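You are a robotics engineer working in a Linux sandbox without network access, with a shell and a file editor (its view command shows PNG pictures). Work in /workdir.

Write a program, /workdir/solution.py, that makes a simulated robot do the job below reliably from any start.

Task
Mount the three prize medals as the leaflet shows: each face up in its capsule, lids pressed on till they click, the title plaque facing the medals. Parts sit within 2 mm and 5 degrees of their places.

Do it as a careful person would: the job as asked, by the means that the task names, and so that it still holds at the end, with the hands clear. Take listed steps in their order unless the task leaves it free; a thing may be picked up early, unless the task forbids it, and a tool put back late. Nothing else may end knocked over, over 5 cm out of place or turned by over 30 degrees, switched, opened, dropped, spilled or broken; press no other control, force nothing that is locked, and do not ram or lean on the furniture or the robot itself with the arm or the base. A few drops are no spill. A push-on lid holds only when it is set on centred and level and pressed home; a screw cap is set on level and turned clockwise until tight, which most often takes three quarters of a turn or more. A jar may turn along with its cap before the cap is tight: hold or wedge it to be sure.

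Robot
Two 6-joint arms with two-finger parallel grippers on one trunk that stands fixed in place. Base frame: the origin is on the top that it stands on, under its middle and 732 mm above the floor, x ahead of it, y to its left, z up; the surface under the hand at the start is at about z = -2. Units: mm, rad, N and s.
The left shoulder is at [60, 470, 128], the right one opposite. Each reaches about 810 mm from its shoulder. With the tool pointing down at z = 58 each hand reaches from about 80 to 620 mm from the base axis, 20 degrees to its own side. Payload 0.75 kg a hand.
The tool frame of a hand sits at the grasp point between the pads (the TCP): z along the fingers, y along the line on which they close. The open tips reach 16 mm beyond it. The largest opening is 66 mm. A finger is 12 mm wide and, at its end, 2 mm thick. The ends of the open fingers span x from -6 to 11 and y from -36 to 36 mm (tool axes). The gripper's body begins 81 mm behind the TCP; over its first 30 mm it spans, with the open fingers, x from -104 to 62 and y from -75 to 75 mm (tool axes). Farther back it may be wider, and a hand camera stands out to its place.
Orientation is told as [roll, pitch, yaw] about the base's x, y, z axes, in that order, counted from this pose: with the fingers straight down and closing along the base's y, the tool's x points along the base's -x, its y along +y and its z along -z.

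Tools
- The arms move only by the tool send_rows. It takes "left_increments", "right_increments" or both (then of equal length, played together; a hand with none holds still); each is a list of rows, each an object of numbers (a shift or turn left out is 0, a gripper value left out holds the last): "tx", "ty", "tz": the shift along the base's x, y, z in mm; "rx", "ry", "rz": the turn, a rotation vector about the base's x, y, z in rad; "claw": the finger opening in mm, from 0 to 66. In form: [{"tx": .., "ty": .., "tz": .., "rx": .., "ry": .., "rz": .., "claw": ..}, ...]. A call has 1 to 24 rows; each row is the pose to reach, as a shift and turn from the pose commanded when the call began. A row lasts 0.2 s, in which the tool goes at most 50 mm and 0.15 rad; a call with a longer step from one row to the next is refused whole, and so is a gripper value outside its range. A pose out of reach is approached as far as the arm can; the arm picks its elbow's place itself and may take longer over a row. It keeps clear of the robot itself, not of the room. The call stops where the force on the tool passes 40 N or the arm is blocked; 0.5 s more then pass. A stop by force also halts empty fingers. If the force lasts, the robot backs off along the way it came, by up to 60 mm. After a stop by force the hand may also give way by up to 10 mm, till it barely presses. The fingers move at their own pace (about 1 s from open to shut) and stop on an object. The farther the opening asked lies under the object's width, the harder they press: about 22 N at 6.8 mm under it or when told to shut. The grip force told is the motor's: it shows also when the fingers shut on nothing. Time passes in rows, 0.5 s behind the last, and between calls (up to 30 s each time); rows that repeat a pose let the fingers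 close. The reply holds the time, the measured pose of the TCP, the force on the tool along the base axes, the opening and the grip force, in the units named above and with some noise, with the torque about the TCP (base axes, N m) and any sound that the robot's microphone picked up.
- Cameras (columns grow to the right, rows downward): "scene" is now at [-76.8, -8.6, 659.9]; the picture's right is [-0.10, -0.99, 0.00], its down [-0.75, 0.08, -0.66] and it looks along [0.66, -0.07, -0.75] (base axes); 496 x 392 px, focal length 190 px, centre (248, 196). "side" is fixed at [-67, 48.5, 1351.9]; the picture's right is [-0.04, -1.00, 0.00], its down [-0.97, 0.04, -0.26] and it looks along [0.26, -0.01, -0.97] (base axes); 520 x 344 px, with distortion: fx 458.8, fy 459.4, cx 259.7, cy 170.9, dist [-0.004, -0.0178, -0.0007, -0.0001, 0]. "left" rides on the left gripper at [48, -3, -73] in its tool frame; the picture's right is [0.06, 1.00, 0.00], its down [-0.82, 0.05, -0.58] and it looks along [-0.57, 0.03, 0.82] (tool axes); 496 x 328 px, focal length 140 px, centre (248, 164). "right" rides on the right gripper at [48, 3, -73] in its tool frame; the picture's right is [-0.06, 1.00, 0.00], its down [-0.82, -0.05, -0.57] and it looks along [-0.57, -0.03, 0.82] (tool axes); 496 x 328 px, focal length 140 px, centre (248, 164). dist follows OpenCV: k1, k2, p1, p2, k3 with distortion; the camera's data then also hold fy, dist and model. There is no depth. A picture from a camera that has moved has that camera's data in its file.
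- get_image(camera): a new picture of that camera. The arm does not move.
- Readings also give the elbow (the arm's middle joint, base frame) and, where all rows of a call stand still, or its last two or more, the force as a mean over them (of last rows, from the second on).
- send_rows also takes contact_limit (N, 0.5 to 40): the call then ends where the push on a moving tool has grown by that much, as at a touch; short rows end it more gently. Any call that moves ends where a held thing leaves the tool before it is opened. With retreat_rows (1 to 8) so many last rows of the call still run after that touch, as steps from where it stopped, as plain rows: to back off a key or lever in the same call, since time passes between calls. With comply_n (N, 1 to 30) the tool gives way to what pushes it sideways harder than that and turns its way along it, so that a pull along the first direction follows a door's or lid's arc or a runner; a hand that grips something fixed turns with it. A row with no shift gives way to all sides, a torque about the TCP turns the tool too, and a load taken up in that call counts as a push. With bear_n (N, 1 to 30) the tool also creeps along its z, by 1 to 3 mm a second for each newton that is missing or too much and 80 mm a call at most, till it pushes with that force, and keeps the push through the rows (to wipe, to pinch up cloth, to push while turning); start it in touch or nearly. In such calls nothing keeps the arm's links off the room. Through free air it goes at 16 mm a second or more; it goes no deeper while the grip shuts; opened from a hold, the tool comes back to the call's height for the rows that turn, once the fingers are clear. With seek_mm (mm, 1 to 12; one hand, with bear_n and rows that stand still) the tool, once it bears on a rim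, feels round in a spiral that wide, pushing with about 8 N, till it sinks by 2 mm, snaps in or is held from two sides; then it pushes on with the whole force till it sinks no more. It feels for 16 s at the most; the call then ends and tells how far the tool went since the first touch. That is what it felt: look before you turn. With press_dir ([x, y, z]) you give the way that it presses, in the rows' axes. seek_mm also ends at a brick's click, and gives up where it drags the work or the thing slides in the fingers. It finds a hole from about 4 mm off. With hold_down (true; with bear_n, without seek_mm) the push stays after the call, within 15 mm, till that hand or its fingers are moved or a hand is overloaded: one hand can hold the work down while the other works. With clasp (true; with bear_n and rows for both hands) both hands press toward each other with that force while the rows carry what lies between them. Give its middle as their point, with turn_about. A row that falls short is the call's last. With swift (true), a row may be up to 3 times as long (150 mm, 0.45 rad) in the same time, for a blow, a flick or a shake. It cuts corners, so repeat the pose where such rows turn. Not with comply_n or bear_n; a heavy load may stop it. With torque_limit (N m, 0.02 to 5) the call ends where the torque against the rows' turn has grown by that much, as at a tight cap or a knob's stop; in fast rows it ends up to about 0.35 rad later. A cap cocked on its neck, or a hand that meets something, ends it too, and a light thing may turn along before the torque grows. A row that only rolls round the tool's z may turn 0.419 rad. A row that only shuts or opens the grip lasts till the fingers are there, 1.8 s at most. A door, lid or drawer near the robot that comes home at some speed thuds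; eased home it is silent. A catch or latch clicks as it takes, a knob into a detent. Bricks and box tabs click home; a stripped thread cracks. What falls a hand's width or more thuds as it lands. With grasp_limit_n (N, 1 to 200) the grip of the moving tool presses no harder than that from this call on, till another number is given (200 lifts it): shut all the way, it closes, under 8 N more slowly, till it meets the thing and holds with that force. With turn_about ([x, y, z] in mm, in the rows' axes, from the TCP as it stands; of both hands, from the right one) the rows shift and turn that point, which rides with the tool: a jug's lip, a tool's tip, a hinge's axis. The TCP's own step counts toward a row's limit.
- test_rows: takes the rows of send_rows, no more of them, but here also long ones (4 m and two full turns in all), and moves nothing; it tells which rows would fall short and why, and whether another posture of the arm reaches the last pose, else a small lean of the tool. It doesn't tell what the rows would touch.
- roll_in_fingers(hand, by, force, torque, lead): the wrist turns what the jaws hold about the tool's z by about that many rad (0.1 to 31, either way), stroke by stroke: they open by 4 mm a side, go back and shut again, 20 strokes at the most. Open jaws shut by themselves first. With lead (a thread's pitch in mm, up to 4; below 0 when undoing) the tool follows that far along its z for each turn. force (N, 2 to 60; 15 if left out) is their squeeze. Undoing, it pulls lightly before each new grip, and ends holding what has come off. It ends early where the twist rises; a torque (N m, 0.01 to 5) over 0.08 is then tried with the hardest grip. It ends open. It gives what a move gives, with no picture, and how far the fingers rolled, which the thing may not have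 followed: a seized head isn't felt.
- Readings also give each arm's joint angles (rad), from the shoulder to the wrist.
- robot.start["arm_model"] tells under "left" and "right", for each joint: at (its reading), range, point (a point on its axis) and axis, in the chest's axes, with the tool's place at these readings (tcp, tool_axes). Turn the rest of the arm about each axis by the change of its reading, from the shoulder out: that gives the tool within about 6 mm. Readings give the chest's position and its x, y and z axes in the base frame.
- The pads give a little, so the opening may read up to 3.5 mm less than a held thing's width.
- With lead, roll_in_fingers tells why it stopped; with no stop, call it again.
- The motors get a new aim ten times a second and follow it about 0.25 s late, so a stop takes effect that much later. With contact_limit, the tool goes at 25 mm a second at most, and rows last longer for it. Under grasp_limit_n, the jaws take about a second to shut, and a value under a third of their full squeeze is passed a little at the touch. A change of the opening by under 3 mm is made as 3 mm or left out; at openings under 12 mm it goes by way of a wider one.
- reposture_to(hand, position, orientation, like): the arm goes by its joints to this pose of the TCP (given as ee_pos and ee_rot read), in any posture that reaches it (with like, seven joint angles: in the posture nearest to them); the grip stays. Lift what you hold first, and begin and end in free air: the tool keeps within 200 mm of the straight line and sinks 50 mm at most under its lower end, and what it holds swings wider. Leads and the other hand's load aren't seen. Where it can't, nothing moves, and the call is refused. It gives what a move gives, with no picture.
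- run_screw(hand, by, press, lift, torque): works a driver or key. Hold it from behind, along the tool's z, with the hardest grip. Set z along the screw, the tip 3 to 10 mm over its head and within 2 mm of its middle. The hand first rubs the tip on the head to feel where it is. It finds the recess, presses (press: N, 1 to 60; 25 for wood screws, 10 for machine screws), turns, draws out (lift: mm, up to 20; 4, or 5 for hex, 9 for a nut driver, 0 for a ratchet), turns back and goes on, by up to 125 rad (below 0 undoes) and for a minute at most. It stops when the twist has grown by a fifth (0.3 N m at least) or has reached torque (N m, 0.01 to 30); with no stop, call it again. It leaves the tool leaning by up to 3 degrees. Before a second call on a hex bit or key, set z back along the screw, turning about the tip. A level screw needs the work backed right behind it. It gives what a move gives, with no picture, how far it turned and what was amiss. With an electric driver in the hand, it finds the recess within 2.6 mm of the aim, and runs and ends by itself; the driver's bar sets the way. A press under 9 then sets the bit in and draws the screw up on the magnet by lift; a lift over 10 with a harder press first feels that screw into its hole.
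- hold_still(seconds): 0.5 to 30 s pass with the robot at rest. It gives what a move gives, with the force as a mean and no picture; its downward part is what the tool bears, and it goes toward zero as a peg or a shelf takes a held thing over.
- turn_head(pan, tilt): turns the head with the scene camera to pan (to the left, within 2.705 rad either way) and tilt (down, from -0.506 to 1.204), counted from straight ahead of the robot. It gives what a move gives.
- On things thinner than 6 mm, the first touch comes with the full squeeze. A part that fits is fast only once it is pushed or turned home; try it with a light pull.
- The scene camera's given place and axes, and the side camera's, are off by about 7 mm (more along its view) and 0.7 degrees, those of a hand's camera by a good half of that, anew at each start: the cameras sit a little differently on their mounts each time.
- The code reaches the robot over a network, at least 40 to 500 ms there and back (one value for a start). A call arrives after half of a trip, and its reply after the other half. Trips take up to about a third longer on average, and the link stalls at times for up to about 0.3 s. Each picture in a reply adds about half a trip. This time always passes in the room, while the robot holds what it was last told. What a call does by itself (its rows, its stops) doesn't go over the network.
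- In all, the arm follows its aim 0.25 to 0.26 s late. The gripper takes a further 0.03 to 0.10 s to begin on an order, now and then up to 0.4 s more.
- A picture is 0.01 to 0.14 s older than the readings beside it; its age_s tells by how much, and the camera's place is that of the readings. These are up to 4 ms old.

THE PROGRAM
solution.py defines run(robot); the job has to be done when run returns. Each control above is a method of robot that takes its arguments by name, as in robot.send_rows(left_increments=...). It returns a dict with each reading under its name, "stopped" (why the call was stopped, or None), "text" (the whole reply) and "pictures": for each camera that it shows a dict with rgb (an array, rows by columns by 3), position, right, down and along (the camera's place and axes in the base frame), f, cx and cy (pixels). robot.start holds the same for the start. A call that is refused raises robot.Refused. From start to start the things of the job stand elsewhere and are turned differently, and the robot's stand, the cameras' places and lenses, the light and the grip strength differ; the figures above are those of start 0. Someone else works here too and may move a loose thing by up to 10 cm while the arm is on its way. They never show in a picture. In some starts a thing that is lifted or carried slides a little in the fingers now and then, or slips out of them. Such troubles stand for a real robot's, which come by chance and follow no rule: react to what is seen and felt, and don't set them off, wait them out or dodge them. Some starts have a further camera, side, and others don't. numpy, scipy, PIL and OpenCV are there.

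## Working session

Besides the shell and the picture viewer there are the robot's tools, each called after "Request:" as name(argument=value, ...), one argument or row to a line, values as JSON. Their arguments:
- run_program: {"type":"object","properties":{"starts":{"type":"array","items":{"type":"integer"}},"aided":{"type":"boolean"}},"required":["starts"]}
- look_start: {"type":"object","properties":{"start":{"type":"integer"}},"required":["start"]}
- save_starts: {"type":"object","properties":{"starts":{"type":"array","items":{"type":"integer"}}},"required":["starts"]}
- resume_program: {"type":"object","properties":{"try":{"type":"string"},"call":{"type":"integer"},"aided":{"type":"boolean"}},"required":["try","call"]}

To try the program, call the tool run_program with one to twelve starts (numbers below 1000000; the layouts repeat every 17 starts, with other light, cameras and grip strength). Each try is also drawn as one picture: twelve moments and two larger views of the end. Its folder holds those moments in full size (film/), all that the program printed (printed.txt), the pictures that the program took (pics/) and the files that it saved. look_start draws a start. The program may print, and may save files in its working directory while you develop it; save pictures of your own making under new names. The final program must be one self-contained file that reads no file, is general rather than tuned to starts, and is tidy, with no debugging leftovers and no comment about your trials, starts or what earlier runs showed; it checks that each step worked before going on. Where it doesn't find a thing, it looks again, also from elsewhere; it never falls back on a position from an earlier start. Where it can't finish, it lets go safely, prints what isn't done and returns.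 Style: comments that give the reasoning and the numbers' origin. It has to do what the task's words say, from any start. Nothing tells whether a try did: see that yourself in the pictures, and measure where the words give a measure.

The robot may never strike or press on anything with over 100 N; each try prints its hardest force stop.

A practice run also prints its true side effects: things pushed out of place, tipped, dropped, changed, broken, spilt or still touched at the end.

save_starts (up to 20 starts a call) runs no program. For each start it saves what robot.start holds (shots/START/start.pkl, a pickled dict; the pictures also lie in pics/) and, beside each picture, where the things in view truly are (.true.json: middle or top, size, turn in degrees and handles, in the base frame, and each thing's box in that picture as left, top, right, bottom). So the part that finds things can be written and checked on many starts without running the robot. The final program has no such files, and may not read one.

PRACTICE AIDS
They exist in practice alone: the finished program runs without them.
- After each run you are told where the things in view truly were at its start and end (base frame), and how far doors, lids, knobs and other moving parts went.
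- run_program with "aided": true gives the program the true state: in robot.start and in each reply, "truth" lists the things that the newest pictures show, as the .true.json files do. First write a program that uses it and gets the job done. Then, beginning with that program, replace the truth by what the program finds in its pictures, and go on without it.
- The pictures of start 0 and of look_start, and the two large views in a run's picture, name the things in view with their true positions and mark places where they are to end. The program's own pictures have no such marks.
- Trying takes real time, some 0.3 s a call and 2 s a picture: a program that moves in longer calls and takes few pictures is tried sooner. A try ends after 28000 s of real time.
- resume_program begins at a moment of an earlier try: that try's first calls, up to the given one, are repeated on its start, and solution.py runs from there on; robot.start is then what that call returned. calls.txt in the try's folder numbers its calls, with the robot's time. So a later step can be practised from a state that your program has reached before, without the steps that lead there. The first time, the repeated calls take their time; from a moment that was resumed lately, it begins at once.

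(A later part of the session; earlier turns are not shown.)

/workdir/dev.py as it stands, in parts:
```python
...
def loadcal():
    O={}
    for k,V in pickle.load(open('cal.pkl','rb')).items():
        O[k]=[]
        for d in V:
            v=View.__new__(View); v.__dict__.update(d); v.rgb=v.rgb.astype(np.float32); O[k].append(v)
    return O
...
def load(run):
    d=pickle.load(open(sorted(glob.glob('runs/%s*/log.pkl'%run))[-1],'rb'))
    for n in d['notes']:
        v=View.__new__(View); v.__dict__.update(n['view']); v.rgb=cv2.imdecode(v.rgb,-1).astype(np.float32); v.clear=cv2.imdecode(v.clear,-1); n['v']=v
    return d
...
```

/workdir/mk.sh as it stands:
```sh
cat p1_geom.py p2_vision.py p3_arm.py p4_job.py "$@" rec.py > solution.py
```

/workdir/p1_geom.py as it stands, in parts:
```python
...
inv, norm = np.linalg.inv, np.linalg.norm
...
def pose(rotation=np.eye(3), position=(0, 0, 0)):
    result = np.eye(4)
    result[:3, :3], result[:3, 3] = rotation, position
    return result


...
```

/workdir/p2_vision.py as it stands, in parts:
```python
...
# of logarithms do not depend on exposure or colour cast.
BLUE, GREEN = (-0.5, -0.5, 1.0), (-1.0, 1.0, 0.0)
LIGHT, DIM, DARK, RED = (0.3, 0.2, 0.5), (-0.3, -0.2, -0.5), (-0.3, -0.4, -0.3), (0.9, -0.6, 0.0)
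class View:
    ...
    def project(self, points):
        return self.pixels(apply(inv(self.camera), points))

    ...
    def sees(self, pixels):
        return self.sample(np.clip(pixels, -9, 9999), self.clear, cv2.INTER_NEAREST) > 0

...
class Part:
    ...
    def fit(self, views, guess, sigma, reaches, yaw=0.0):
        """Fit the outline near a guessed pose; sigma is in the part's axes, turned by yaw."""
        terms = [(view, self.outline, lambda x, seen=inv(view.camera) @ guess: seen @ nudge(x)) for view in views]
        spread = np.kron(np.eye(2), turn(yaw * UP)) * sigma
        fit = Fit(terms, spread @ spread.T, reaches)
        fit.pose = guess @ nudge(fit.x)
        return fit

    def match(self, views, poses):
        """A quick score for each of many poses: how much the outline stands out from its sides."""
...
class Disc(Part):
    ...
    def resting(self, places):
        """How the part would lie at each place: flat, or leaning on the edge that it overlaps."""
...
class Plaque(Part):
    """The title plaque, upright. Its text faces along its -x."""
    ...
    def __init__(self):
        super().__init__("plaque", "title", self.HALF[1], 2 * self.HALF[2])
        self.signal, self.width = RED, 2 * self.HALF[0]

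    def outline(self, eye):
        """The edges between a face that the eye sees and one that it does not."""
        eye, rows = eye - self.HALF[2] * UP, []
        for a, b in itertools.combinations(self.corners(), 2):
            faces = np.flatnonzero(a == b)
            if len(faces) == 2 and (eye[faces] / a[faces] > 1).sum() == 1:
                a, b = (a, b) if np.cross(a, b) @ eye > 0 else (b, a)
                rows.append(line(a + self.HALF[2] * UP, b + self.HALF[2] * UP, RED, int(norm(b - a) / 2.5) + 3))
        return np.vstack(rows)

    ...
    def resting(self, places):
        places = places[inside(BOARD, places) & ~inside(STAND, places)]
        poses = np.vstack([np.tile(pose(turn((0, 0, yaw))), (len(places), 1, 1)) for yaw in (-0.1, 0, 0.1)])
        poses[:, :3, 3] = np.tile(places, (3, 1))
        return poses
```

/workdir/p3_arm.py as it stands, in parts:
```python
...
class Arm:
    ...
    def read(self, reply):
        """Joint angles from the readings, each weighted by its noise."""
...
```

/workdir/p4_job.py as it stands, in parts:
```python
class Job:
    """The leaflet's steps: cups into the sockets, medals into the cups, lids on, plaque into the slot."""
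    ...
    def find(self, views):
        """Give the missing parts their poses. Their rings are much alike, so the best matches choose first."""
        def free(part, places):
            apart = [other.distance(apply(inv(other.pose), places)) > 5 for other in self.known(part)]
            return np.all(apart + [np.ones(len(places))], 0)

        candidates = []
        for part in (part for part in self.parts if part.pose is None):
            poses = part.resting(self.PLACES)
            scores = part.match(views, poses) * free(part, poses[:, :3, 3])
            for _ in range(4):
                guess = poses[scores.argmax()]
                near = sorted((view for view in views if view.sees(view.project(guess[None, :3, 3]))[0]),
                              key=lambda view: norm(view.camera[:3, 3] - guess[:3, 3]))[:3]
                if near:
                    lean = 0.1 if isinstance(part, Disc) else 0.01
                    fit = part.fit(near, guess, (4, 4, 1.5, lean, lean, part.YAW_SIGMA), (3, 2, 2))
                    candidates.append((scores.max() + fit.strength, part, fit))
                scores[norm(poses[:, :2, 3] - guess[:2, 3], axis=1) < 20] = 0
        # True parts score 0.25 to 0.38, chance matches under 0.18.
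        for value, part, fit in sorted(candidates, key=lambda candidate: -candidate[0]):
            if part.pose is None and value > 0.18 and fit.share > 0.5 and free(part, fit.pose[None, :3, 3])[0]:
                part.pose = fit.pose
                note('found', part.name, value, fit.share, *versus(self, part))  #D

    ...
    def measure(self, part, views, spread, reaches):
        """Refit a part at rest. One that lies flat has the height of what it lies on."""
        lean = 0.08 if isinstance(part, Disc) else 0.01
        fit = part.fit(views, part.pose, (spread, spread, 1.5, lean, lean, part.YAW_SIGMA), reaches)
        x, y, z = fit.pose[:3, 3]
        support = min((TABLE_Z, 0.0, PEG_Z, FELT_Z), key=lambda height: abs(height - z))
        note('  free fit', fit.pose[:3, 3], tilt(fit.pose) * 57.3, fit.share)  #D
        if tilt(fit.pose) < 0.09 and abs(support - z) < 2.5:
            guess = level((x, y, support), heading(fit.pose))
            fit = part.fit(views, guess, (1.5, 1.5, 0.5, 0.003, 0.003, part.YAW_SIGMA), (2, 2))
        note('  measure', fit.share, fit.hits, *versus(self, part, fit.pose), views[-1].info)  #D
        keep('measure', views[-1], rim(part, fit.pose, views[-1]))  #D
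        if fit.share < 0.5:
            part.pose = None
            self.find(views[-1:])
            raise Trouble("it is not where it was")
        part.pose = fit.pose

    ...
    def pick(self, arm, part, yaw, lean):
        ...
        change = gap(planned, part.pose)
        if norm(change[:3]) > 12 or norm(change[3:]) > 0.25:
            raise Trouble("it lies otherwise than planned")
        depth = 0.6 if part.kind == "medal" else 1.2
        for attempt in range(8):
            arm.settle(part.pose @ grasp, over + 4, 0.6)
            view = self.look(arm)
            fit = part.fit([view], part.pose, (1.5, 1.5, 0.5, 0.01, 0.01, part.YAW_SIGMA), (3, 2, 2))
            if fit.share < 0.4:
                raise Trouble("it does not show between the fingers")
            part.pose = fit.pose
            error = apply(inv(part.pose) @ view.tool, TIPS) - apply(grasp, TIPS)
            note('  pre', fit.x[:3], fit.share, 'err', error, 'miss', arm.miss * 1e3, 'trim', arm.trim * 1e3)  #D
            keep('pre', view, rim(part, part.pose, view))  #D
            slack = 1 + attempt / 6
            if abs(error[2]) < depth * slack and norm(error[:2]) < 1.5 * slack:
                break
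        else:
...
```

View /workdir/v/a.png

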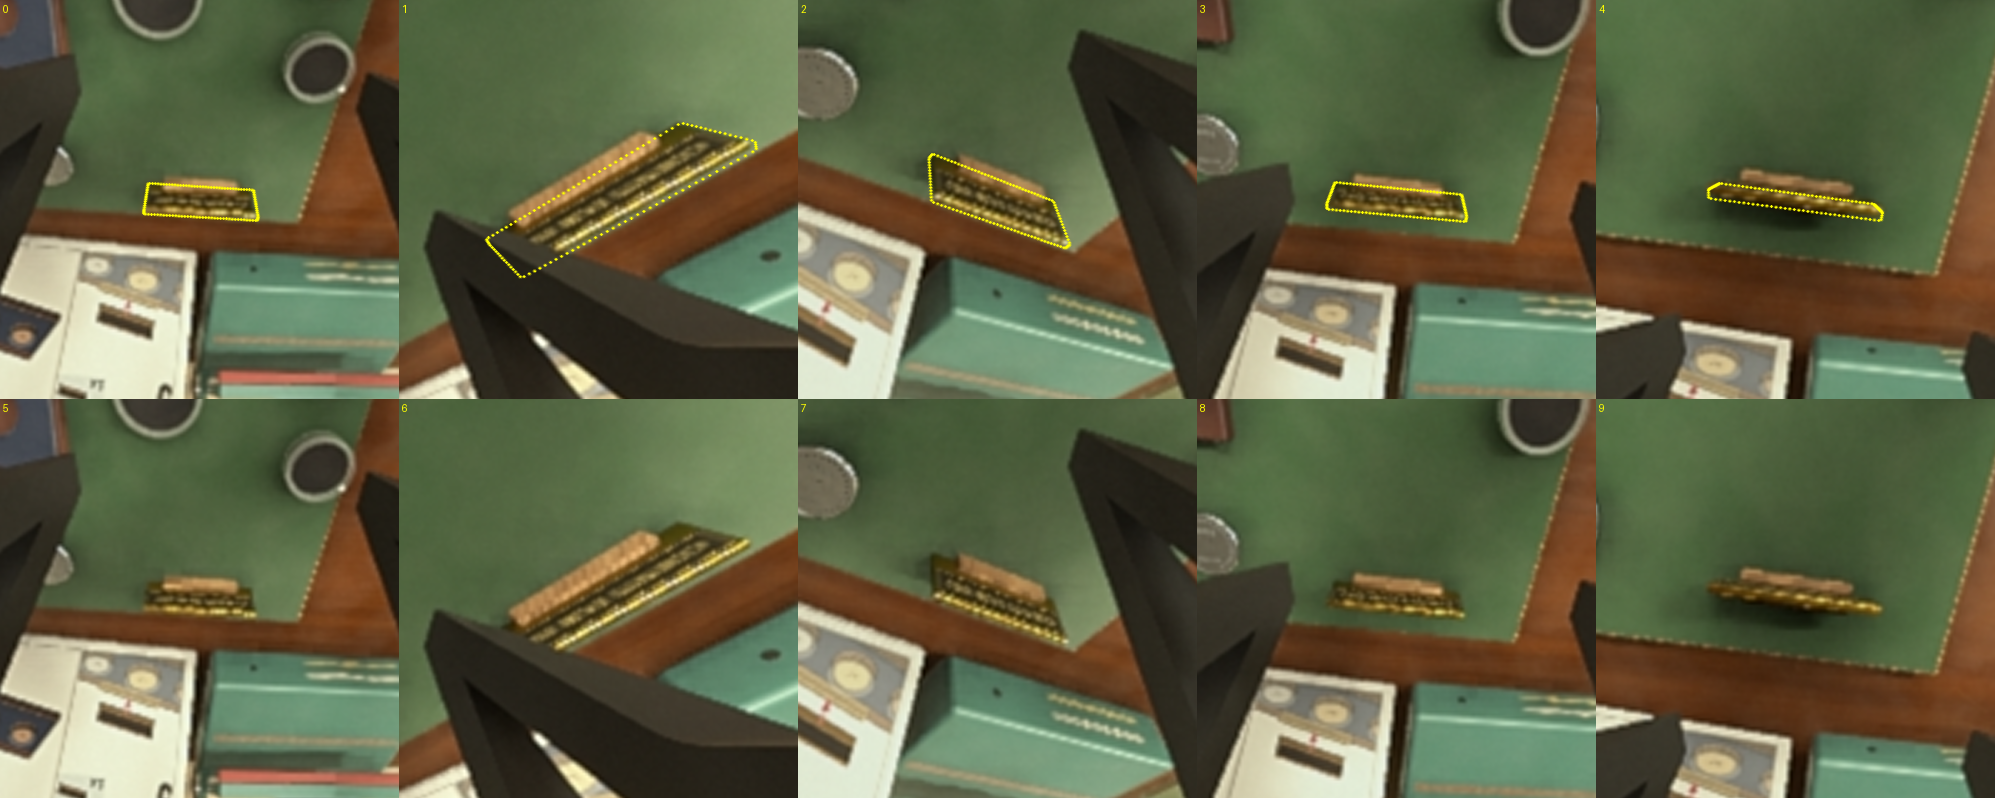

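```bash
cd /workdir && cat > t2.py <<'E'
exec(open('dev.py').read())
d=load('016')
S={'016':[n['v'] for n in d['notes'] if n['tag']=='survey']}
C=loadcal()
for k in C: S[k]=C[k]
print({k:len(v) for k,v in S.items()})
for sig in ((0.1,0.9,-1),(0.4,0.6,-1),(0.0,1.2,-1.0)):
  RED=sig; print(sig)
  for k,V in S.items():
    p=Plaque(); poses=p.resting(Job.PLACES); sc=p.match(V,poses); o=[]
    for _ in range(4):
        g=poses[sc.argmax()]
        near=sorted((v for v in V if v.sees(v.project(g[None,:3,3]))[0]),key=lambda v:norm(v.camera[:3,3]-g[:3,3]))[:3]
        f=p.fit(near,g,(4,4,1.5,.01,.01,.03),(3,2,2)); o.append('%s %.2f+%.2f %.2f'%(f.pose[:3,3].round(1),sc.max(),f.strength,f.share))
        sc[norm(poses[:,:2,3]-g[:2,3],axis=1)<20]=0
    print(' ',k,' | '.join(o))
E
python3 t2.py
```

```text
{'016': 10, ('runs/007_start0/log.pkl', 'left'): 24, ('runs/007_start0/log.pkl', 'right'): 24, ('runs/007_start3/log.pkl', 'left'): 24, ('runs/007_start3/log.pkl', 'right'): 24, ('runs/009_start1/log.pkl', 'left'): 14, ('runs/009_start1/log.pkl', 'right'): 13, ('runs/009_start15/log.pkl', 'left'): 14, ('runs/009_start15/log.pkl', 'right'): 13, ('runs/009_start9/log.pkl', 'left'): 14, ('runs/009_start9/log.pkl', 'right'): 13}
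(0.1, 0.9, -1)
  016 [131.8 214.1  -0.9] 0.14+0.08 0.49 | [160.  142.3   5.3] 0.10+0.03 0.32 | [160.3 113.9   3.7] 0.09+0.04 0.36 | [ 148.2 -131.7    1.4] 0.09+0.01 0.09
  ('runs/007_start0/log.pkl', 'left') [123.5 202.1   7.4] 0.15+0.08 0.47 | [163.1 245.    0.2] 0.12+0.12 0.58 | [165.1 206.5   0.9] 0.11+0.03 0.23 | [172.7 270.   -2.4] 0.11+0.08 0.59
  ('runs/007_start0/log.pkl', 'right') [129.5 209.3  -3.1] 0.12+0.08 0.75 | [157.    5.7   0.3] 0.09+0.02 0.14 | [153.9 131.3   0.4] 0.09+0.03 0.31 | [156.  160.9  -0.4] 0.09+0.04 0.34
  ('runs/007_start3/log.pkl', 'left') [133.5 215.9  -2.1] 0.19+0.11 0.71 | [126.6 240.5   6.2] 0.15+0.07 0.44 | [155.1 285.3   1. ] 0.14+0.06 0.42 | [126.7 263.3  -0.1] 0.13+0.04 0.30
  ('runs/007_start3/log.pkl', 'right') [129.9 212.6   0.9] 0.18+0.11 0.59 | [170.7 -90.   -0.2] 0.09+0.05 0.45 | [160.1 278.1   0.4] 0.09+0.03 0.24 | [101.2 -34.    1.2] 0.09+0.04 0.23
  ('runs/009_start1/log.pkl', 'left') [133.4 214.7  -1. ] 0.18+0.09 0.53 | [133.2 238.8  -0.2] 0.11+0.07 0.40 | [135.7 195.4  -9. ] 0.10+0.09 0.49 | [  91.2 -117.1    1.5] 0.10+0.02 0.16
  ('runs/009_start1/log.pkl', 'right') [138.4 213.3   0.8] 0.10+0.07 0.48 | [111.7 -65.5  -0.8] 0.10+0.03 0.20 | [169.8 110.1  -1.9] 0.08+0.05 0.46 | [170.5  59.6  -0. ] 0.08+0.07 0.62
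  ('runs/009_start15/log.pkl', 'left') [134.8 214.4  -4.8] 0.16+0.12 0.73 | [132.7 192.    2.8] 0.09+0.05 0.39 | [ 97.  -93.9  -0.1] 0.09+0.03 0.23 | [132.9 255.8  -1.5] 0.09+0.04 0.28
  ('runs/009_start15/log.pkl', 'right') [139.9 217.5  -3.1] 0.12+0.07 0.44 | [170.   65.9  -0.4] 0.10+0.05 0.58 | [169.1  12.2   3.2] 0.10+0.06 0.64 | [169.7  39.    1.2] 0.09+0.06 0.65
  ('runs/009_start9/log.pkl', 'left') [133.4 214.3  -5.9] 0.17+0.09 0.62 | [132.9 234.1  -3.1] 0.09+0.06 0.35 | [133.1 188.8  -6.1] 0.09+0.09 0.53 | [103.2 -33.5  -0.4] 0.09+0.04 0.30
  ('runs/009_start9/log.pkl', 'right') [48.6 -8.2 -1.9] 0.08+0.07 0.56 | [104.2  28.5   3. ] 0.08+0.01 0.15 | [ 95.7 -65.2   1. ] 0.08+0.04 0.24 | [48.7 12.8 -2.4] 0.08+0.06 0.55
(0.4, 0.6, -1)
  016 [132.  214.2  -1.1] 0.12+0.08 0.52 | [160.3 142.2   5.3] 0.10+0.03 0.30 | [160.4 114.4   3.6] 0.09+0.04 0.38 | [160.6  90.9   2. ] 0.09+0.03 0.30
  ('runs/007_start0/log.pkl', 'left') [163.3 249.5   0.1] 0.12+0.11 0.57 | [165.8 206.5   0.2] 0.12+0.03 0.22 | [161.8 229.9   0. ] 0.12+0.08 0.42 | [119.6 198.2  10.9] 0.11+0.10 0.79
  ('runs/007_start0/log.pkl', 'right') [132.4 213.9   1.4] 0.11+0.08 0.54 | [156.9   5.8   0.4] 0.10+0.02 0.14 | [154.6 131.8   0.1] 0.09+0.05 0.31 | [155.3 160.3   0. ] 0.09+0.05 0.35
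  ('runs/007_start3/log.pkl', 'left') [133.6 216.   -2.5] 0.19+0.11 0.66 | [126.2 240.6   6.6] 0.14+0.07 0.45 | [154.4 285.6   1.6] 0.14+0.07 0.45 | [127.4 264.3  -0.9] 0.13+0.05 0.35
  ('runs/007_start3/log.pkl', 'right') [129.9 212.5   0.9] 0.17+0.11 0.58 | [155.  276.1  -0.6] 0.11+0.05 0.36 | [170.8 -90.5  -0.3] 0.10+0.08 0.45 | [163.5 -44.3  -0.7] 0.09+0.03 0.18
  ('runs/009_start1/log.pkl', 'left') [133.5 214.6  -0.9] 0.19+0.10 0.57 | [133.3 238.8  -0.5] 0.11+0.07 0.40 | [132.7 188.8   0.7] 0.10+0.09 0.50 | [  91.9 -122.3    0.7] 0.10+0.03 0.19
  ('runs/009_start1/log.pkl', 'right') [137.9 211.2   2.3] 0.10+0.08 0.50 | [170.8  52.9  -0.9] 0.09+0.10 0.67 | [112.  -65.8  -1.8] 0.09+0.03 0.17 | [169.6 109.6  -0.3] 0.09+0.07 0.54
  ('runs/009_start15/log.pkl', 'left') [134.8 214.4  -4.8] 0.16+0.12 0.75 | [  97.4 -131.2    1.8] 0.09+0.03 0.22 | [ 97.2 -94.9  -0.3] 0.09+0.03 0.23 | [ 151.8 -166.8   -1.3] 0.08+0.02 0.17
  ('runs/009_start15/log.pkl', 'right') [139.  216.7  -2.7] 0.13+0.08 0.46 | [170.   65.9  -0.3] 0.10+0.09 0.64 | [169.5  12.1   2.2] 0.10+0.10 0.64 | [170.   38.1   0.5] 0.10+0.10 0.67
  ('runs/009_start9/log.pkl', 'left') [133.4 214.3  -5.8] 0.17+0.09 0.60 | [103.  -33.2  -0.2] 0.09+0.04 0.30 | [133.1 233.9  -3.7] 0.09+0.06 0.36 | [133.1 190.7  -4.1] 0.09+0.07 0.42
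  ('runs/009_start9/log.pkl', 'right') [48.6 -8.4 -2. ] 0.09+0.08 0.58 | [104.5  28.5  -0.9] 0.08+0.02 0.16 | [48.6 12.9 -2.4] 0.08+0.07 0.58 | [ 95.8 -65.3   0.9] 0.08+0.04 0.26
(0.0, 1.2, -1.0)
  016 [132.2 214.2  -0.9] 0.16+0.07 0.51 | [160.1 141.8   4.9] 0.08+0.01 0.27 | [132.  187.6  -0.2] 0.08+0.05 0.33 | [ 149.2 -134.2    2.6] 0.08+0.01 0.16
  ('runs/007_start0/log.pkl', 'left') [130.8 211.2   1. ] 0.18+0.07 0.42 | [119.8 224.7  10.6] 0.13+0.05 0.56 | [167.1 146.7   4.4] 0.10+0.03 0.48 | [163.6 206.4   1.3] 0.09+0.02 0.24
  ('runs/007_start0/log.pkl', 'right') [135.3 217.5  -2.3] 0.15+0.07 0.58 | [-50.6 235.5  -0. ] 0.09+0.00 0.02 | [129.2 233.9  -0.5] 0.09+0.03 0.45 | [153.2 125.4   0.3] 0.08+0.02 0.31
  ('runs/007_start3/log.pkl', 'left') [133.6 215.9  -1.6] 0.19+0.12 0.66 | [132.9 246.4  -0.5] 0.15+0.08 0.47 | [154.1 288.2   0.9] 0.13+0.05 0.44 | [165.4 164.2   0.6] 0.12+0.02 0.23
  ('runs/007_start3/log.pkl', 'right') [125.9 210.8   1.3] 0.18+0.08 0.55 | [132.6 228.1   0.5] 0.10+0.06 0.45 | [131.2 187.3  -0.3] 0.09+0.04 0.27 | [101.3 -33.9   1.3] 0.09+0.03 0.20
  ('runs/009_start1/log.pkl', 'left') [133.1 214.5   0.3] 0.18+0.09 0.57 | [133.1 238.8  -0.1] 0.11+0.07 0.42 | [133.1 189.5  -1.8] 0.10+0.06 0.36 | [  93.  -121.5    1.8] 0.10+0.03 0.20
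  ('runs/009_start1/log.pkl', 'right') [111.7 -65.2  -1.7] 0.10+0.03 0.18 | [136.2 210.1  -1.8] 0.08+0.08 0.53 | [ 92.1 -62.   -0.4] 0.08+0.04 0.26 | [  -0.2 -162.5   -2. ] 0.08+0.01 0.08
  ('runs/009_start15/log.pkl', 'left') [133.6 214.3  -0.5] 0.15+0.07 0.51 | [134.  196.   -0.7] 0.10+0.06 0.45 | [133.3 242.1  -0.4] 0.09+0.05 0.40 | [  92.6 -123.9    1.2] 0.08+0.02 0.16
  ('runs/009_start15/log.pkl', 'right') [139.7 216.2  -3.4] 0.12+0.07 0.55 | [ -77.2 -268.3   -3.6] 0.08+0.01 0.16 | [-36.  159.2   0.3] 0.08+0.00 0.02 | [102.  -66.1  -2.1] 0.07+0.03 0.25
  ('runs/009_start9/log.pkl', 'left') [132.9 214.3  -3.8] 0.17+0.07 0.57 | [132.1 236.3   0. ] 0.10+0.04 0.32 | [133.  190.8  -3.9] 0.09+0.05 0.42 | [103.  -33.3  -0.2] 0.08+0.04 0.30
  ('runs/009_start9/log.pkl', 'right') [104.1  28.8   0.3] 0.09+0.01 0.15 | [108.  -64.8  -0.9] 0.08+0.02 0.15 | [-33.8 165.4   0.3] 0.07+0.01 0.05 | [121.1 -38.6  -4.5] 0.07+0.01 0.14
```

```bash
cd /workdir && cat > ed.py <<'E'
def sub(f,a,b,n=1):
    s=open(f).read(); assert s.count(a)==n,(f,a,s.count(a)); open(f,'w').write(s.replace(a,b))
def between(f,a,b,new):
    s=open(f).read(); i=s.index(a); j=s.index(b,i); open(f,'w').write(s[:i]+new+s[j:])
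P1,P2,P3,P4='p1_geom.py','p2_vision.py','p3_arm.py','p4_job.py'
E
python3 - <<'E'
from ed import *
sub(P2,'BLUE, GREEN = (-0.5, -0.5, 1.0), (-1.0, 1.0, 0.0)','BLUE, GREEN, YELLOW = (-0.5, -0.5, 1.0), (-1.0, 1.0, 0.0), (0.1, 1.0, -1.0)')
sub(P2,'self.signal, self.width = RED, 2','self.signal, self.width = YELLOW, 2')
sub(P2,'UP, RED, int(','UP, YELLOW, int(')
sub(P4,'value > 0.18 and fit.share > 0.5 and','value > 0.18 and fit.share > 0.4 and')
sub(P4,'''        if fit.share < 0.5:
            part.pose = None''','''        if fit.share < 0.4:
            part.pose = None''')
E
./mk.sh && python3 -c "import solution" && timeout 500 python3 t.py | cut -c1-260
```

```text
0 lc:L-48/0(0.0) sc:L-37/0(0.0) mc:L-28/7(0.3) lm:R71/0(0.1) sm:L-49/7(0.7) mm:L-57/7(0.4) ll:R65/0(0.3) sl:R47/7(0.9) ml:R134/0(0.7) tp:L-90/0(0.3) 8s
1 lc:L-44/7(0.3) sc:L-107/0(0.6) mc:L-89/-29>(1.6) mc:R82/0(0.0) lm:R62/0(0.0) sm:R69/0(0.1) mm:R60/14(1.1) ll:R-24/0(0.4) sl:R43/0(0.0) ml:R138/7(0.7) tp:L-90/7(1.1) 10s
2 lc:L-32/0(0.0) sc:L-46/0(0.0) mc:L-40/46>(2.9) mc:R86/0(0.0) lm:R70/0(0.0) sm:L-53/7(0.5) mm:L-60/7(0.3) ll:R-36/0(0.6) sl:R44/7(0.7) ml:R133/0(0.7) tp:L-90/0(0.2) 9s
3 lc:L-48/0(0.0) sc:L-48/46>(9.7) sc:L-86/0(0.0) mc:L-32/7(0.3) lm:R62/0(0.1) sm:L-60/0(0.3) mm:L-68/7(0.3) ll:R31/0(0.3) sl:R50/7(0.8) ml:R-41/0(0.6) tp:L-90/0(0.2) 9s
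4 lc:L-49/0(0.0) sc:L25/7(0.5) mc:L-36/7(0.6) lm:R65/0(0.0) sm:L-55/7(0.9) mm:L-63/7(0.7) ll:R39/0(0.0) sl:R54/7(0.5) ml:R127/0(0.4) tp:L-90/0(0.4) 8s
5 lc:L-61/14(1.0) sc:L-58/0(0.1) mc:L-37/0>(1.2) mc:R75/0(0.0) lm:R55/0(0.0) sm:R62/0(0.1) mm:R54/14(1.0) ll:R28/0(0.0) sl:R21/0(0.0) ml:R45/0(0.0) tp:L-90/14(2.2) 8s
6 lc:L-27/0(0.0) sc:L-43/0(0.0) mc:L-33/7(0.5) lm:R68/0(0.1) sm:L-49/14(1.0) mm:L-57/7(0.5) ll:R38/0(0.0) sl:R56/7(0.9) ml:R69/0(0.0) tp:L-90/0(0.4) 7s
7 lc:L-54/0(0.0) sc:L-37/0(0.0) mc:R100/0(0.4) lm:R64/7(0.5) sm:L-56/0(0.1) mm:L-63/0(0.1) ll:R51/7(0.4) sl:R53/0>(1.2) sl:L-83/0(0.0) ml:R33/0(0.0) tp:L-90/0(0.2) 7s
8 lc:L-26/0(0.2) sc:L-33/0(0.0) mc:L-17/-14>(1.4) mc:R85/0(0.0) lm:R67/0(0.0) sm:R73/7(0.4) mm:L-58/14(1.3) ll:R16/0(0.2) sl:R40/7(0.3) ml:R60/0(0.0) tp:L-90/7(1.0) 9s
9 lc:L-65/7(0.5) sc:L-67/0(0.0) mc:L-52/0>(1.2) mc:R81/0(0.0) lm:R59/0(0.0) sm:R67/0(0.1) mm:R58/7(0.5) ll:R-23/0(0.3) sl:R36/0(0.0) ml:R21/0(0.0) tp:L-90/14(1.2) 8s
10 lc:L-58/0(0.0) sc:L-26/0(0.0) mc:L28/0(0.4) lm:L-58/7(0.7) sm:L-53/0(0.1) mm:L-60/0(0.1) ll:R52/7(0.6) sl:R48/0>(1.2) sl:L-81/0(0.0) ml:R141/7(0.8) tp:L-90/0(0.2) 8s
11 lc:L-43/0(0.0) sc:L-38/0(0.0) mc:L-23/7(0.4) lm:R71/0(0.0) sm:R76/7(0.9) mm:L-58/7(0.5) ll:R103/0(0.3) sl:R45/7(0.6) ml:R68/0(0.0) tp:L-90/0(0.4) 8s
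12 lc:L35/7(0.8) sc:L-54/0(0.0) mc:L-44/0>(1.2) mc:R88/0(0.0) lm:R67/0(0.0) sm:R73/0(0.1) mm:R64/14(1.0) ll:R64/0(0.0) sl:R37/0(0.0) ml:R59/0(0.0) tp:L-90/7(1.0) 8s
13 lc:L-40/0(0.0) sc:L-27/0(0.0) mc:L-25/0(0.0) lm:R72/7(0.3) sm:L-52/0(0.2) mm:L-59/0(0.1) ll:R57/7(0.2) sl:R58/0>(1.2) sl:L-78/0(0.0) ml:R69/0(0.0) tp:L-90/0(0.3) 7s
14 lc:L-54/7(0.3) sc:L-115/0(0.7) mc:L-29/0>(1.2) mc:R90/0(0.0) lm:R70/0(0.0) sm:R76/0(0.1) mm:R66/7(0.9) ll:R77/0(0.0) sl:R52/0(0.0) ml:R42/0(0.0) tp:L-90/7(0.9) 8s
15 lc:L-54/7(0.3) sc:L57/7(1.5) mc:L-42/0>(1.2) mc:R89/0(0.0) lm:R68/0(0.0) sm:R74/0(0.1) mm:R65/14(1.0) ll:R75/0(0.1) sl:R45/0(0.0) ml:R42/0(0.0) tp:L-90/7(0.9) 9s
16 lc:L-58/0(0.0) sc:L-167/7(1.3) mc:L-31/0(0.1) lm:R61/7(0.5) sm:L-59/0(0.1) mm:L-67/0(0.1) ll:R46/7(0.3) sl:R35/0>(1.2) sl:L-87/0(0.0) ml:R47/0(0.0) tp:L-90/0(0.2) 8s
```

Request:
run_program(
  starts=[0,1],
  aided=true,
)

```text
start 0: the program ran to its end; ended at 832 s after 550 calls; force stops 0; side effects: none; picture: runs/017_start0/film.png
truly, at the start (base frame, mm): small capsule cup middle [248.0, 296.0, 20.0], turned -15.0 degrees; bronze prize medal middle [383.0, 2.0, 23.0], turned -96.0 degrees; large capsule cup middle [267.0, 190.0, 20.0], turned -96.0 degrees; gold prize medal middle [374.0, -87.0, 23.0], turned -96.0 degrees; medium capsule cup middle [316.0, 295.0, 20.0], turned -161.0 degrees; silver prize medal middle [393.0, 97.0, 23.0], turned -96.0 degrees; title plaque middle [428.0, 214.0, 28.0], turned -96.0 degrees; large capsule lid middle [161.0, -301.0, 10.0], turned -45.0 degrees; medium capsule lid middle [169.0, -154.0, 13.0], turned -169.0 degrees; medal stand middle [274.0, 13.0, 25.0], turned -96.0 degrees; medal board middle [319.0, 9.0, 10.0], turned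 -96.0 degrees; library seal press lever middle [342.0, 585.0, 130.0], turned to -0.0 degrees (shut 0.0, open 26.0); library seal press seal die middle [369.0, 582.0, 56.0], slid to -0.0 (shut 0.0, open 16.0); sleeve heat sealer bar middle [627.0, 324.0, 94.0], turned to -0.0 degrees (shut 0.0, open 24.0); medal leaflet middle [584.0, -15.0, 130.0], turned -100.0 degrees; library seal press middle [369.0, 582.0, 48.0], turned -96.0 degrees
truly, at the end (base frame, mm): small capsule cup middle [272.0, 90.0, 36.0], turned -41.0 degrees; bronze prize medal middle [272.0, 91.0, 42.0], turned -104.0 degrees; large capsule cup middle [263.0, 14.0, 36.0], turned -108.0 degrees; gold prize medal middle [263.0, 14.0, 42.0], turned -96.0 degrees; medium capsule cup middle [256.0, -63.0, 36.0], turned 150.0 degrees; silver prize medal middle [256.0, -63.0, 42.0], turned -96.0 degrees; title plaque middle [148.0, 24.0, 14.0], turned -81.0 degrees; small capsule lid middle [277.0, 80.0, 46.0], turned 72.0 degrees; large capsule lid middle [263.0, 14.0, 43.0], turned -36.0 degrees; medium capsule lid middle [256.0, -64.0, 44.0], turned 123.0 degrees; library seal press lever middle [342.0, 585.0, 130.0], turned to -0.0 degrees (shut 0.0, open 26.0); numbering press knob middle [244.0, -562.0, 73.0], turned to -0.0 degrees (shut 0.0, open 18.0); library seal press seal die middle [369.0, 582.0, 56.0], slid to -0.0 (shut 0.0, open 16.0); numbering press middle [248.0, -562.0, 41.0], turned -96.0 degrees; postage printer print key middle [531.0, -380.0, 128.0], slid to -0.0 (shut 0.0, open 3.0); library seal press middle [369.0, 582.0, 48.0], turned -96.0 degrees
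truly, parts that move: library seal press lever turns from 0 (shut) to 26 (open) degrees: -0 at the start, -0 to -0 on the way, -0 at the end; library seal press seal die slides from 0 (shut) to 16 (open) mm: -0 at the start, -0 to -0 on the way, -0 at the end; sleeve heat sealer bar turns from 0 (shut) to 24 (open) degrees: -0 at the start, -0 to -0 on the way, -0 at the end; numbering press knob turns from 0 (shut) to 18 (open) degrees: -0 at the start, -0 to -0 on the way, -0 at the end; postage printer print key slides from 0 (shut) to 3 (open) mm: -0 at the start, -0 to -0 on the way, -0 at the end; coin counting bank zero key slides from 0 (shut) to 3 (open) mm: -0 at the start, -0 to -0 on the way, -0 at the end; desk right top drawer slides from 0 (shut) to 360 (open) mm: 0 at the start, 0 to 0 on the way, 0 at the end
Not done: small lid, medium lid, title plaque

start 1: the program ran to its end; ended at 713 s after 457 calls; force stops 0; side effects: none; picture: runs/017_start1/film.png
truly, at the start (base frame, mm): small capsule cup middle [173.0, 211.0, 6.0], turned -27.0 degrees; bronze prize medal middle [371.0, -68.0, 16.0], turned -92.0 degrees; large capsule cup middle [331.0, 191.0, 13.0], turned -10.0 degrees; gold prize medal middle [368.0, -158.0, 16.0], turned -92.0 degrees; medium capsule cup middle [253.0, 256.0, 9.0], turned -89.0 degrees; silver prize medal middle [374.0, 27.0, 16.0], turned -92.0 degrees; title plaque middle [401.0, 146.0, 21.0], turned -92.0 degrees; small capsule lid middle [332.0, -234.0, 9.0], turned 131.0 degrees; large capsule lid middle [204.0, -383.0, 6.0], turned 56.0 degrees; medium capsule lid middle [170.0, -241.0, 7.0], turned 43.0 degrees; postage printer print key middle [546.0, -439.0, 121.0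], slid to -0.0 (shut 0.0, open 3.0); postage printer middle [558.0, -439.0, 53.0], turned -92.0 degrees; numbering press knob middle [273.0, -640.0, 66.0], turned to -0.0 degrees (shut 0.0, open 18.0); sleeve heat sealer bar middle [591.0, 270.0, 87.0], turned to -0.0 degrees (shut 0.0, open 24.0); numbering press middle [277.0, -640.0, 34.0], turned -92.0 degrees; library seal press lever middle [288.0, 510.0, 124.0], turned to -0.0 degrees (shut 0.0, open 26.0)
truly, at the end (base frame, mm): small capsule cup middle [253.0, 11.0, 29.0], turned 19.0 degrees; bronze prize medal middle [253.0, 10.0, 35.0], turned -96.0 degrees; large capsule cup middle [250.0, -65.0, 29.0], turned -12.0 degrees; gold prize medal middle [251.0, -66.0, 35.0], turned -83.0 degrees; medium capsule cup middle [248.0, -143.0, 29.0], turned -99.0 degrees; silver prize medal middle [247.0, -143.0, 35.0], turned -82.0 degrees; title plaque middle [300.0, -52.0, 43.0], turned -91.0 degrees; small capsule lid middle [253.0, 11.0, 36.0], turned 154.0 degrees; large capsule lid middle [250.0, -65.0, 37.0], turned 134.0 degrees; medium capsule lid middle [248.0, -143.0, 36.0], turned -56.0 degrees; library seal press lever middle [288.0, 510.0, 124.0], turned to -0.0 degrees (shut 0.0, open 26.0); library seal press seal die middle [315.0, 509.0, 50.0], slid to -0.0 (shut 0.0, open 16.0); library seal press middle [315.0, 509.0, 41.0], turned -92.0 degrees; numbering press knob middle [273.0, -640.0, 66.0], turned to -0.0 degrees (shut 0.0, open 18.0); postage printer print key middle [546.0, -439.0, 121.0], slid to -0.0 (shut 0.0, open 3.0); coin counting bank zero key middle [527.0, 557.0, 71.0], slid to -0.0 (shut 0.0, open 3.0)
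truly, parts that move: postage printer print key slides from 0 (shut) to 3 (open) mm: -0 at the start, -0 to -0 on the way, -0 at the end; numbering press knob turns from 0 (shut) to 18 (open) degrees: -0 at the start, -0 to -0 on the way, -0 at the end; sleeve heat sealer bar turns from 0 (shut) to 24 (open) degrees: -0 at the start, -0 to -0 on the way, -0 at the end; library seal press lever turns from 0 (shut) to 26 (open) degrees: -0 at the start, -0 to -0 on the way, -0 at the end; library seal press seal die slides from 0 (shut) to 16 (open) mm: -0 at the start, -0 to -0 on the way, -0 at the end; coin counting bank zero key slides from 0 (shut) to 3 (open) mm: -0 at the start, -0 to -0 on the way, -0 at the end; hole punch lever turns from 0 (shut) to 20 (open) degrees: -0 at the start, -0 to -0 on the way, -0 at the end; desk right top drawer slides from 0 (shut) to 360 (open) mm: 0 at the start, 0 to 0 on the way, 0 at the end
Not done: large medal, large lid
```

```bash
cd /workdir; grep END runs/017*/notes.txt; cat > nt.sh <<'E'
# condensed notes: ./nt.sh 017_start0 [from to]
awk -v a=${2:-0} -v b=${3:-99999} '$1>=a && $1<=b' runs/$1/notes.txt | grep -vE "free fit|found|  held|  pre |shares|mount|  measure" | sed -E 's/\[\(.*//; s/ +/ /g; s/\[ /[/g' | cut -c1-150
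E
chmod +x nt.sh; ./nt.sh 017_start0 20
```

```text
runs/017_start0/notes.txt:549 END real 944.77 cpu 42.43
runs/017_start1/notes.txt:457 END real 788.29 cpu 42.46
24 right [0.2 0.2 0.4 -0.5 1.4 3.7] [0.5 -0.8 -0. ] [
24 PLAN large cup 0.03 left yaw -48.52 lean 0.00 direct True
34 grip 51.40 jump [-0.2 -0.4 -0. ]
41 hover [0.3 -0.3] 3.38 [-0.1 -0. -0. ]
42 bite [-0.8 1.3 -3.7] F [-0.1 1.7 1.5]
43 slid [-1. 1.7 -3.4] of [-1.3 2.3 -0. ] F [-0.6 1.8 1.4]
45 sunk [-0.3 0.6 0.2] of [-1.3 2.3 -0. ] tips 25.64 F [-0.4 1.4 2.7]
50 verify 1.00 [-0.2 0.5 -0.1] 0.32 at [-10.5 0.5 15.9] t0.3 TRUE [-9.9 0.2 15.9] t0 
50 cup at [-0.1 0.6 -0.1]
50 PLAN small cup 0.05 left yaw -38.07 lean 0.00 direct True
59 grip 37.30 jump [0.3 0. 0.3]
66 hover [-1.1 -0.9] 3.20 [0. -0.1 -0.3]
68 hover [0.8 1.4] 2.28 [0. 0.1 0.2]
70 hover [1.1 0.2] 3.46 [0.2 -0. -0.1]
72 hover [0.8 1.2] 2.45 [-0. 0. 0.1]
74 hover [0. 0.1] 3.04 [-0.1 0. 0.1]
75 bite [-0.1 0.5 -3.1] F [0.7 -0.3 2.4]
76 slid [-1.1 2.3 -4.7] of [-1.5 2.1 -0. ] F [0.4 0.6 0.1]
78 sunk [0.6 -0.1 -0.3] of [-1.5 2.1 -0. ] tips 26.46 F [-0.7 1.3 5.9]
83 verify 1.00 [-0.3 0.8 -0.4] 0.78 at [-10.5 76.9 15.6] t0.8 TRUE [-10.7 76.4 15.9] t0 
83 cup at [-0.2 1.1 -0.1]
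83 PLAN medium cup 0.33 left yaw -15.01 lean 0.12 direct True
92 grip 44.30 jump [0.5 -0.2 -0.1]
100 hover [-0.6 -0.1] 2.85 [0.2 0.1 -0. ]
101 bite [-1.4 0.6 -4.4] F [-1.8 4.9 0.4]
102 slid [-1.4 1. -4.5] of [-1.1 2.3 -0. ] F [-0.2 0.8 1.5]
104 sunk [-0.3 0.1 1.5] of [-1.1 2.3 -0. ] tips 25.82 F [0.2 2.5 2.6]
109 verify 1.00 [-0.8 0.1 -0.1] 0.27 at [-10.9 -77.3 15.9] t0.3 TRUE [-10.8 -77.3 15.9] t0 
109 cup at [-0.5 0.7 -0. ]
109 PLAN large medal 0.05 right yaw 56.69 lean 0.00 direct True
124 grip 44.20 jump [0.2 -0.4 -0.4]
125 !! send_rows None stopped in row 5 (right hand): the held thing left the tool; the commanded pose is now the measured one
125 TROUBLE large medal Trouble('the arm stopped: stopped in row 5 (right hand): the held thing left the tool; the commanded pose is now the measured 
136 PLAN large medal 0.05 right yaw 56.57 lean 0.00 direct True
147 grip 44.20 jump [0.5 0.4 -0.5]
154 hover [0.8 -0.4] 4.22 [-0. -0.1 -0.1]
156 hover [0.9 0.4] 3.00 [0.3 -0.1 -0.2]
158 hover [0.9 -0.6] 2.32 [0. 0. 0.]
160 hover [0.2 0.4] 4.20 [0.1 -0.1 -0.2]
163 sunk [-1.3 -1.7 5.4] of [-1.3 -2. -0. ] tips 33.22 F [-0.3 -2.4 1.5]
172 touch -0.17 F [-1.9 -6.3 4.5] at [-10.5 0.6 27.7] t0.0 TRUE [-10.7 -0.9 27.9] t0 y0
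174 after at [-10.5 0.6 27.7] t0.0 TRUE [-10.7 -0.9 27.9] t0 y0 board [0.6 -0.9] 0.08
174 PLAN small medal 0.72 left yaw -49.96 lean 0.12 direct True
186 grip 30.40 jump [1.6 -0.6 0.3]
193 hover [0.6 -0.9] -1.24 [1.1 0.5 0.1]
195 hover [-0.2 -0.5] 1.59 [0.1 -0. -0.1]
198 sunk [-0.8 -0.4 3.9] of [-1.5 1.8 -0. ] tips 33.36 F [0.1 1.7 2.9]
207 touch -0.29 F [-3.1 5.4 5.1] at [-10.6 77.1 27.7] t0.0 TRUE [-10.6 75.6 26.9] t0 y3
209 after at [-10.6 77.1 27.7] t0.0 TRUE [-10.7 76.6 27.9] t0 y3 board [-0.8 1.2] -0.06
209 PLAN medium medal 0.41 left yaw -57.22 lean 0.12 direct True
223 grip 37.10 jump [1. 0.6 -1.2]
230 hover [0.2 -1.7] 0.23 [0.7 0.2 -0.2]
232 hover [0.5 0. ] -0.06 [0.5 0.3 -0.2]
234 hover [-0.2 0.9] 0.73 [0.5 0.2 0.2]
237 sunk [-1.2 2.4 6.1] of [-1.3 2. -0. ] tips 33.94 F [-1.9 8.6 0.6]
248 touch -0.20 F [-2.1 6.7 4.1] at [-10.9 -77.3 27.7] t0.0 TRUE [-8.6 -79.1 27.9] t0 y1
250 after at [-10.9 -77.3 27.7] t0.0 TRUE [-8.6 -79.1 27.9] t0 y1 board [-0.8 1.1] -0.01
250 PLAN large lid 0.18 right yaw 66.14 lean 0.00 direct True
262 grip 56.60 jump [-0.5 -0.2 -0.7]
270 hover [2.2 0.3] 5.08 [-0. -0. -0.3]
272 hover [-1.2 0.1] 1.62 [-0.1 -0.2 -0. ]
274 hover [0.3 -0.5] 5.10 [0.2 -0.4 -0. ]
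275 bite [-0.9 -2.1 -5.7] F [-1.5 -4.7 1.9]
276 slid [-0.9 -0.9 -7.8] of [0.7 2.5 0. ] F [-2.4 -8.1 1.8]
278 sunk [-0.9 -1.1 -2.8] of [0.7 2.5 0. ] tips 28.50 F [-2.1 -5.3 2.9]
287 touch -0.10 F [-1.3 -3. 6.6] at [-10.5 0.6 27.7] t0.0 TRUE [-10.8 0.1 27.9] t0
288 press 6 [-1.1 1.6 11.9] 0 [-0.5 0.1 0.9 1.9 -1.3 0.1]
289 !! send_rows snap None
289 press 10 [2.2 6.2 19.4] 1 [-0.7 2.5 0.7 -0.2 -1.1 -0.1]
292 after at [-10.5 0.6 27.7] t0.0 TRUE [-10.7 -0.9 26.9] t0 board [0.8 0.2] 0.03
292 PLAN small lid 0.89 right yaw 75.85 lean 0.12 direct True
301 grip 42.70 jump [0.7 0.6 0.1]
308 hover [1.5 0.3] 4.75 [0. 0.2 -0. ]
310 hover [0. 0.1] 2.70 [0.2 -0.3 -0.3]
311 bite [-0.6 -0.5 -2. ] F [0.3 -2.6 2.2]
312 slid [0.3 0.8 -6.4] of [0.6 2.5 0. ] F [1.6 3. 2.9]
314 sunk [-1.3 -3.4 3.7] of [0.6 2.5 0. ] tips 29.54 F [0.4 -0.3 3.8]
318 hover [0. -0.4] 2.54 [0. 0.2 -0.1]
319 bite [-0.6 0. 0.7] F [0.8 -4.2 3.1]
320 slid [0. 1.3 0.2] of [0.6 2.5 0. ] F [-1.6 -7.2 3.7]
322 sunk [0.5 0.8 6.3] of [0.6 2.5 0. ] tips 32.79 F [1.1 -0.2 8.4]
326 hover [-0.4 -0.6] 2.17 [0. -0.1 0.1]
327 bite [0.2 -1.3 -0.6] F [-0.1 -0.7 3.6]
328 slid [-0.1 0.4 -1.1] of [0.6 2.5 0. ] F [-2.1 -7.4 2.8]
330 sunk [-0.8 -0.6 7.1] of [0.6 2.5 0. ] tips 32.59 F [-2.7 -8.4 5.5]
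334 hover [1.1 -1.2] 4.91 [-0. -0. -0.2]
336 hover [-0.4 -0.4] 3.25 [0.1 -0. 0.1]
337 bite [-0.3 0.3 0.5] F [-0.3 -1.6 4.2]
338 slid [0. 2. -0.9] of [0.6 2.5 0. ] F [-1.2 -4.9 3.3]
340 sunk [0.3 2.4 5.2] of [0.6 2.5 0. ] tips 30.30 F [-0.8 -2.9 6.8]
344 hover [-0.5 -3.9] 4.52 [-12.5 3.2 -0.1]
346 hover [-2.3 -5.8] 2.49 [-3.1 0.5 0.2]
348 hover [1.1 0.4] 2.17 [-0.1 -0.2 -0.1]
350 hover [0. -1.1] 0.93 [-0.3 0.4 -0.2]
352 hover [-0.5 -0.3] 2.87 [0.3 0. -0. ]
353 bite [-2.6 0.4 -1.5] F [-0.3 -1.9 4.3]
354 slid [-2.4 2.5 -0.4] of [0.6 2.5 0. ] F [0.2 1. 1.8]
356 sunk [-2.5 2.2 5.6] of [0.6 2.5 0. ] tips 30.73 F [-1.3 -3.9 6.3]
360 hover [-7.8 -3.2] 0.58 [-2.1 1.6 1.9]
362 hover [-7.9 -2.9] 0.87 [-2. 1.5 2. ]
364 hover [-7.9 -2.6] 0.63 [-2.1 1.5 1.9]
366 hover [-7.9 -2.5] 0.60 [-2.1 1.3 2.1]
368 hover [-8.1 -2.5] 0.63 [-2.1 1.3 2.1]
370 hover [3.4 -7.2] 6.70 [-2.5 -0.6 -1.2]
370 TROUBLE small lid Refused('row 1 steps farther than a row can; nothing moved')
414 PLAN medium lid 0.64 right yaw 134.26 lean 0.00 direct True
424 grip 49.80 jump [0.2 -0. -0.5]
432 hover [0.8 -1.3] 4.75 [-4. 1.4 -0.4]
434 hover [-1.3 0.1] 2.16 [-0.2 -0. 0.2]
436 hover [-0.1 -0.2] 2.78 [0. -0.2 -0.2]
437 bite [-1.2 -0.9 -3.8] F [-1.3 -4.2 2.7]
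438 slid [-0.4 1.4 -4.1] of [0.9 2.5 0. ] F [-0.2 -0.7 1.7]
440 sunk [-0.5 -0.2 0.7] of [0.9 2.5 0. ] tips 32.92 F [-0.8 -3.8 7.1]
449 touch 4.86 F [-1.2 -5.5 11.3] at [-10.9 -77.3 27.7] t0.0 TRUE [-10.9 -76.3 30.9] t5
451 after at [-10.9 -77.3 27.7] t0.0 TRUE [-9.6 -79.2 27.9] t0 board [0.2 0.1] 0.21
451 TROUBLE medium lid Trouble('it does not sit in its seat')
451 PLAN title plaque 0.34 left yaw -90.71 lean 0.00 direct True
462 grip 3.50 jump [-0.9 -1.1 -1.6]
469 hover [1.6 -1.9] -1.35 [0.9 -0.3 -0.1]
471 hover [-0.1 0. ] 1.51 [0.3 0.1 -0.2]
472 bite [-1.5 0.9 -3.8] F [-0.1 2. 1.4]
473 slid [-3. 1.5 -4.1] of [-0. 3.6 -0. ] F [-2.7 3.4 -1.5]
475 sunk [-1.7 -1. 1.8] of [-0. 3.6 -0. ] tips 36.17 F [-2.3 0.4 2.3]
479 hover [0.7 -3.3] -3.27 [-6.9 0.3 -1.5]
481 hover [1.2 -7.1] -0.50 [-17.9 -1.8 -0.4]
481 TROUBLE title plaque Trouble('out of reach')
491 PLAN title plaque 0.14 left yaw -74.37 lean 0.00 direct True
497 TROUBLE title plaque Trouble('it is not where it was')
497 PLAN title plaque 0.17 left yaw -89.82 lean 0.00 direct True
507 grip 0.00 jump [1.7 -0.8 -0.6]
507 TROUBLE title plaque Trouble('it is not in the fingers')
549 END real 944.77 cpu 42.43
```

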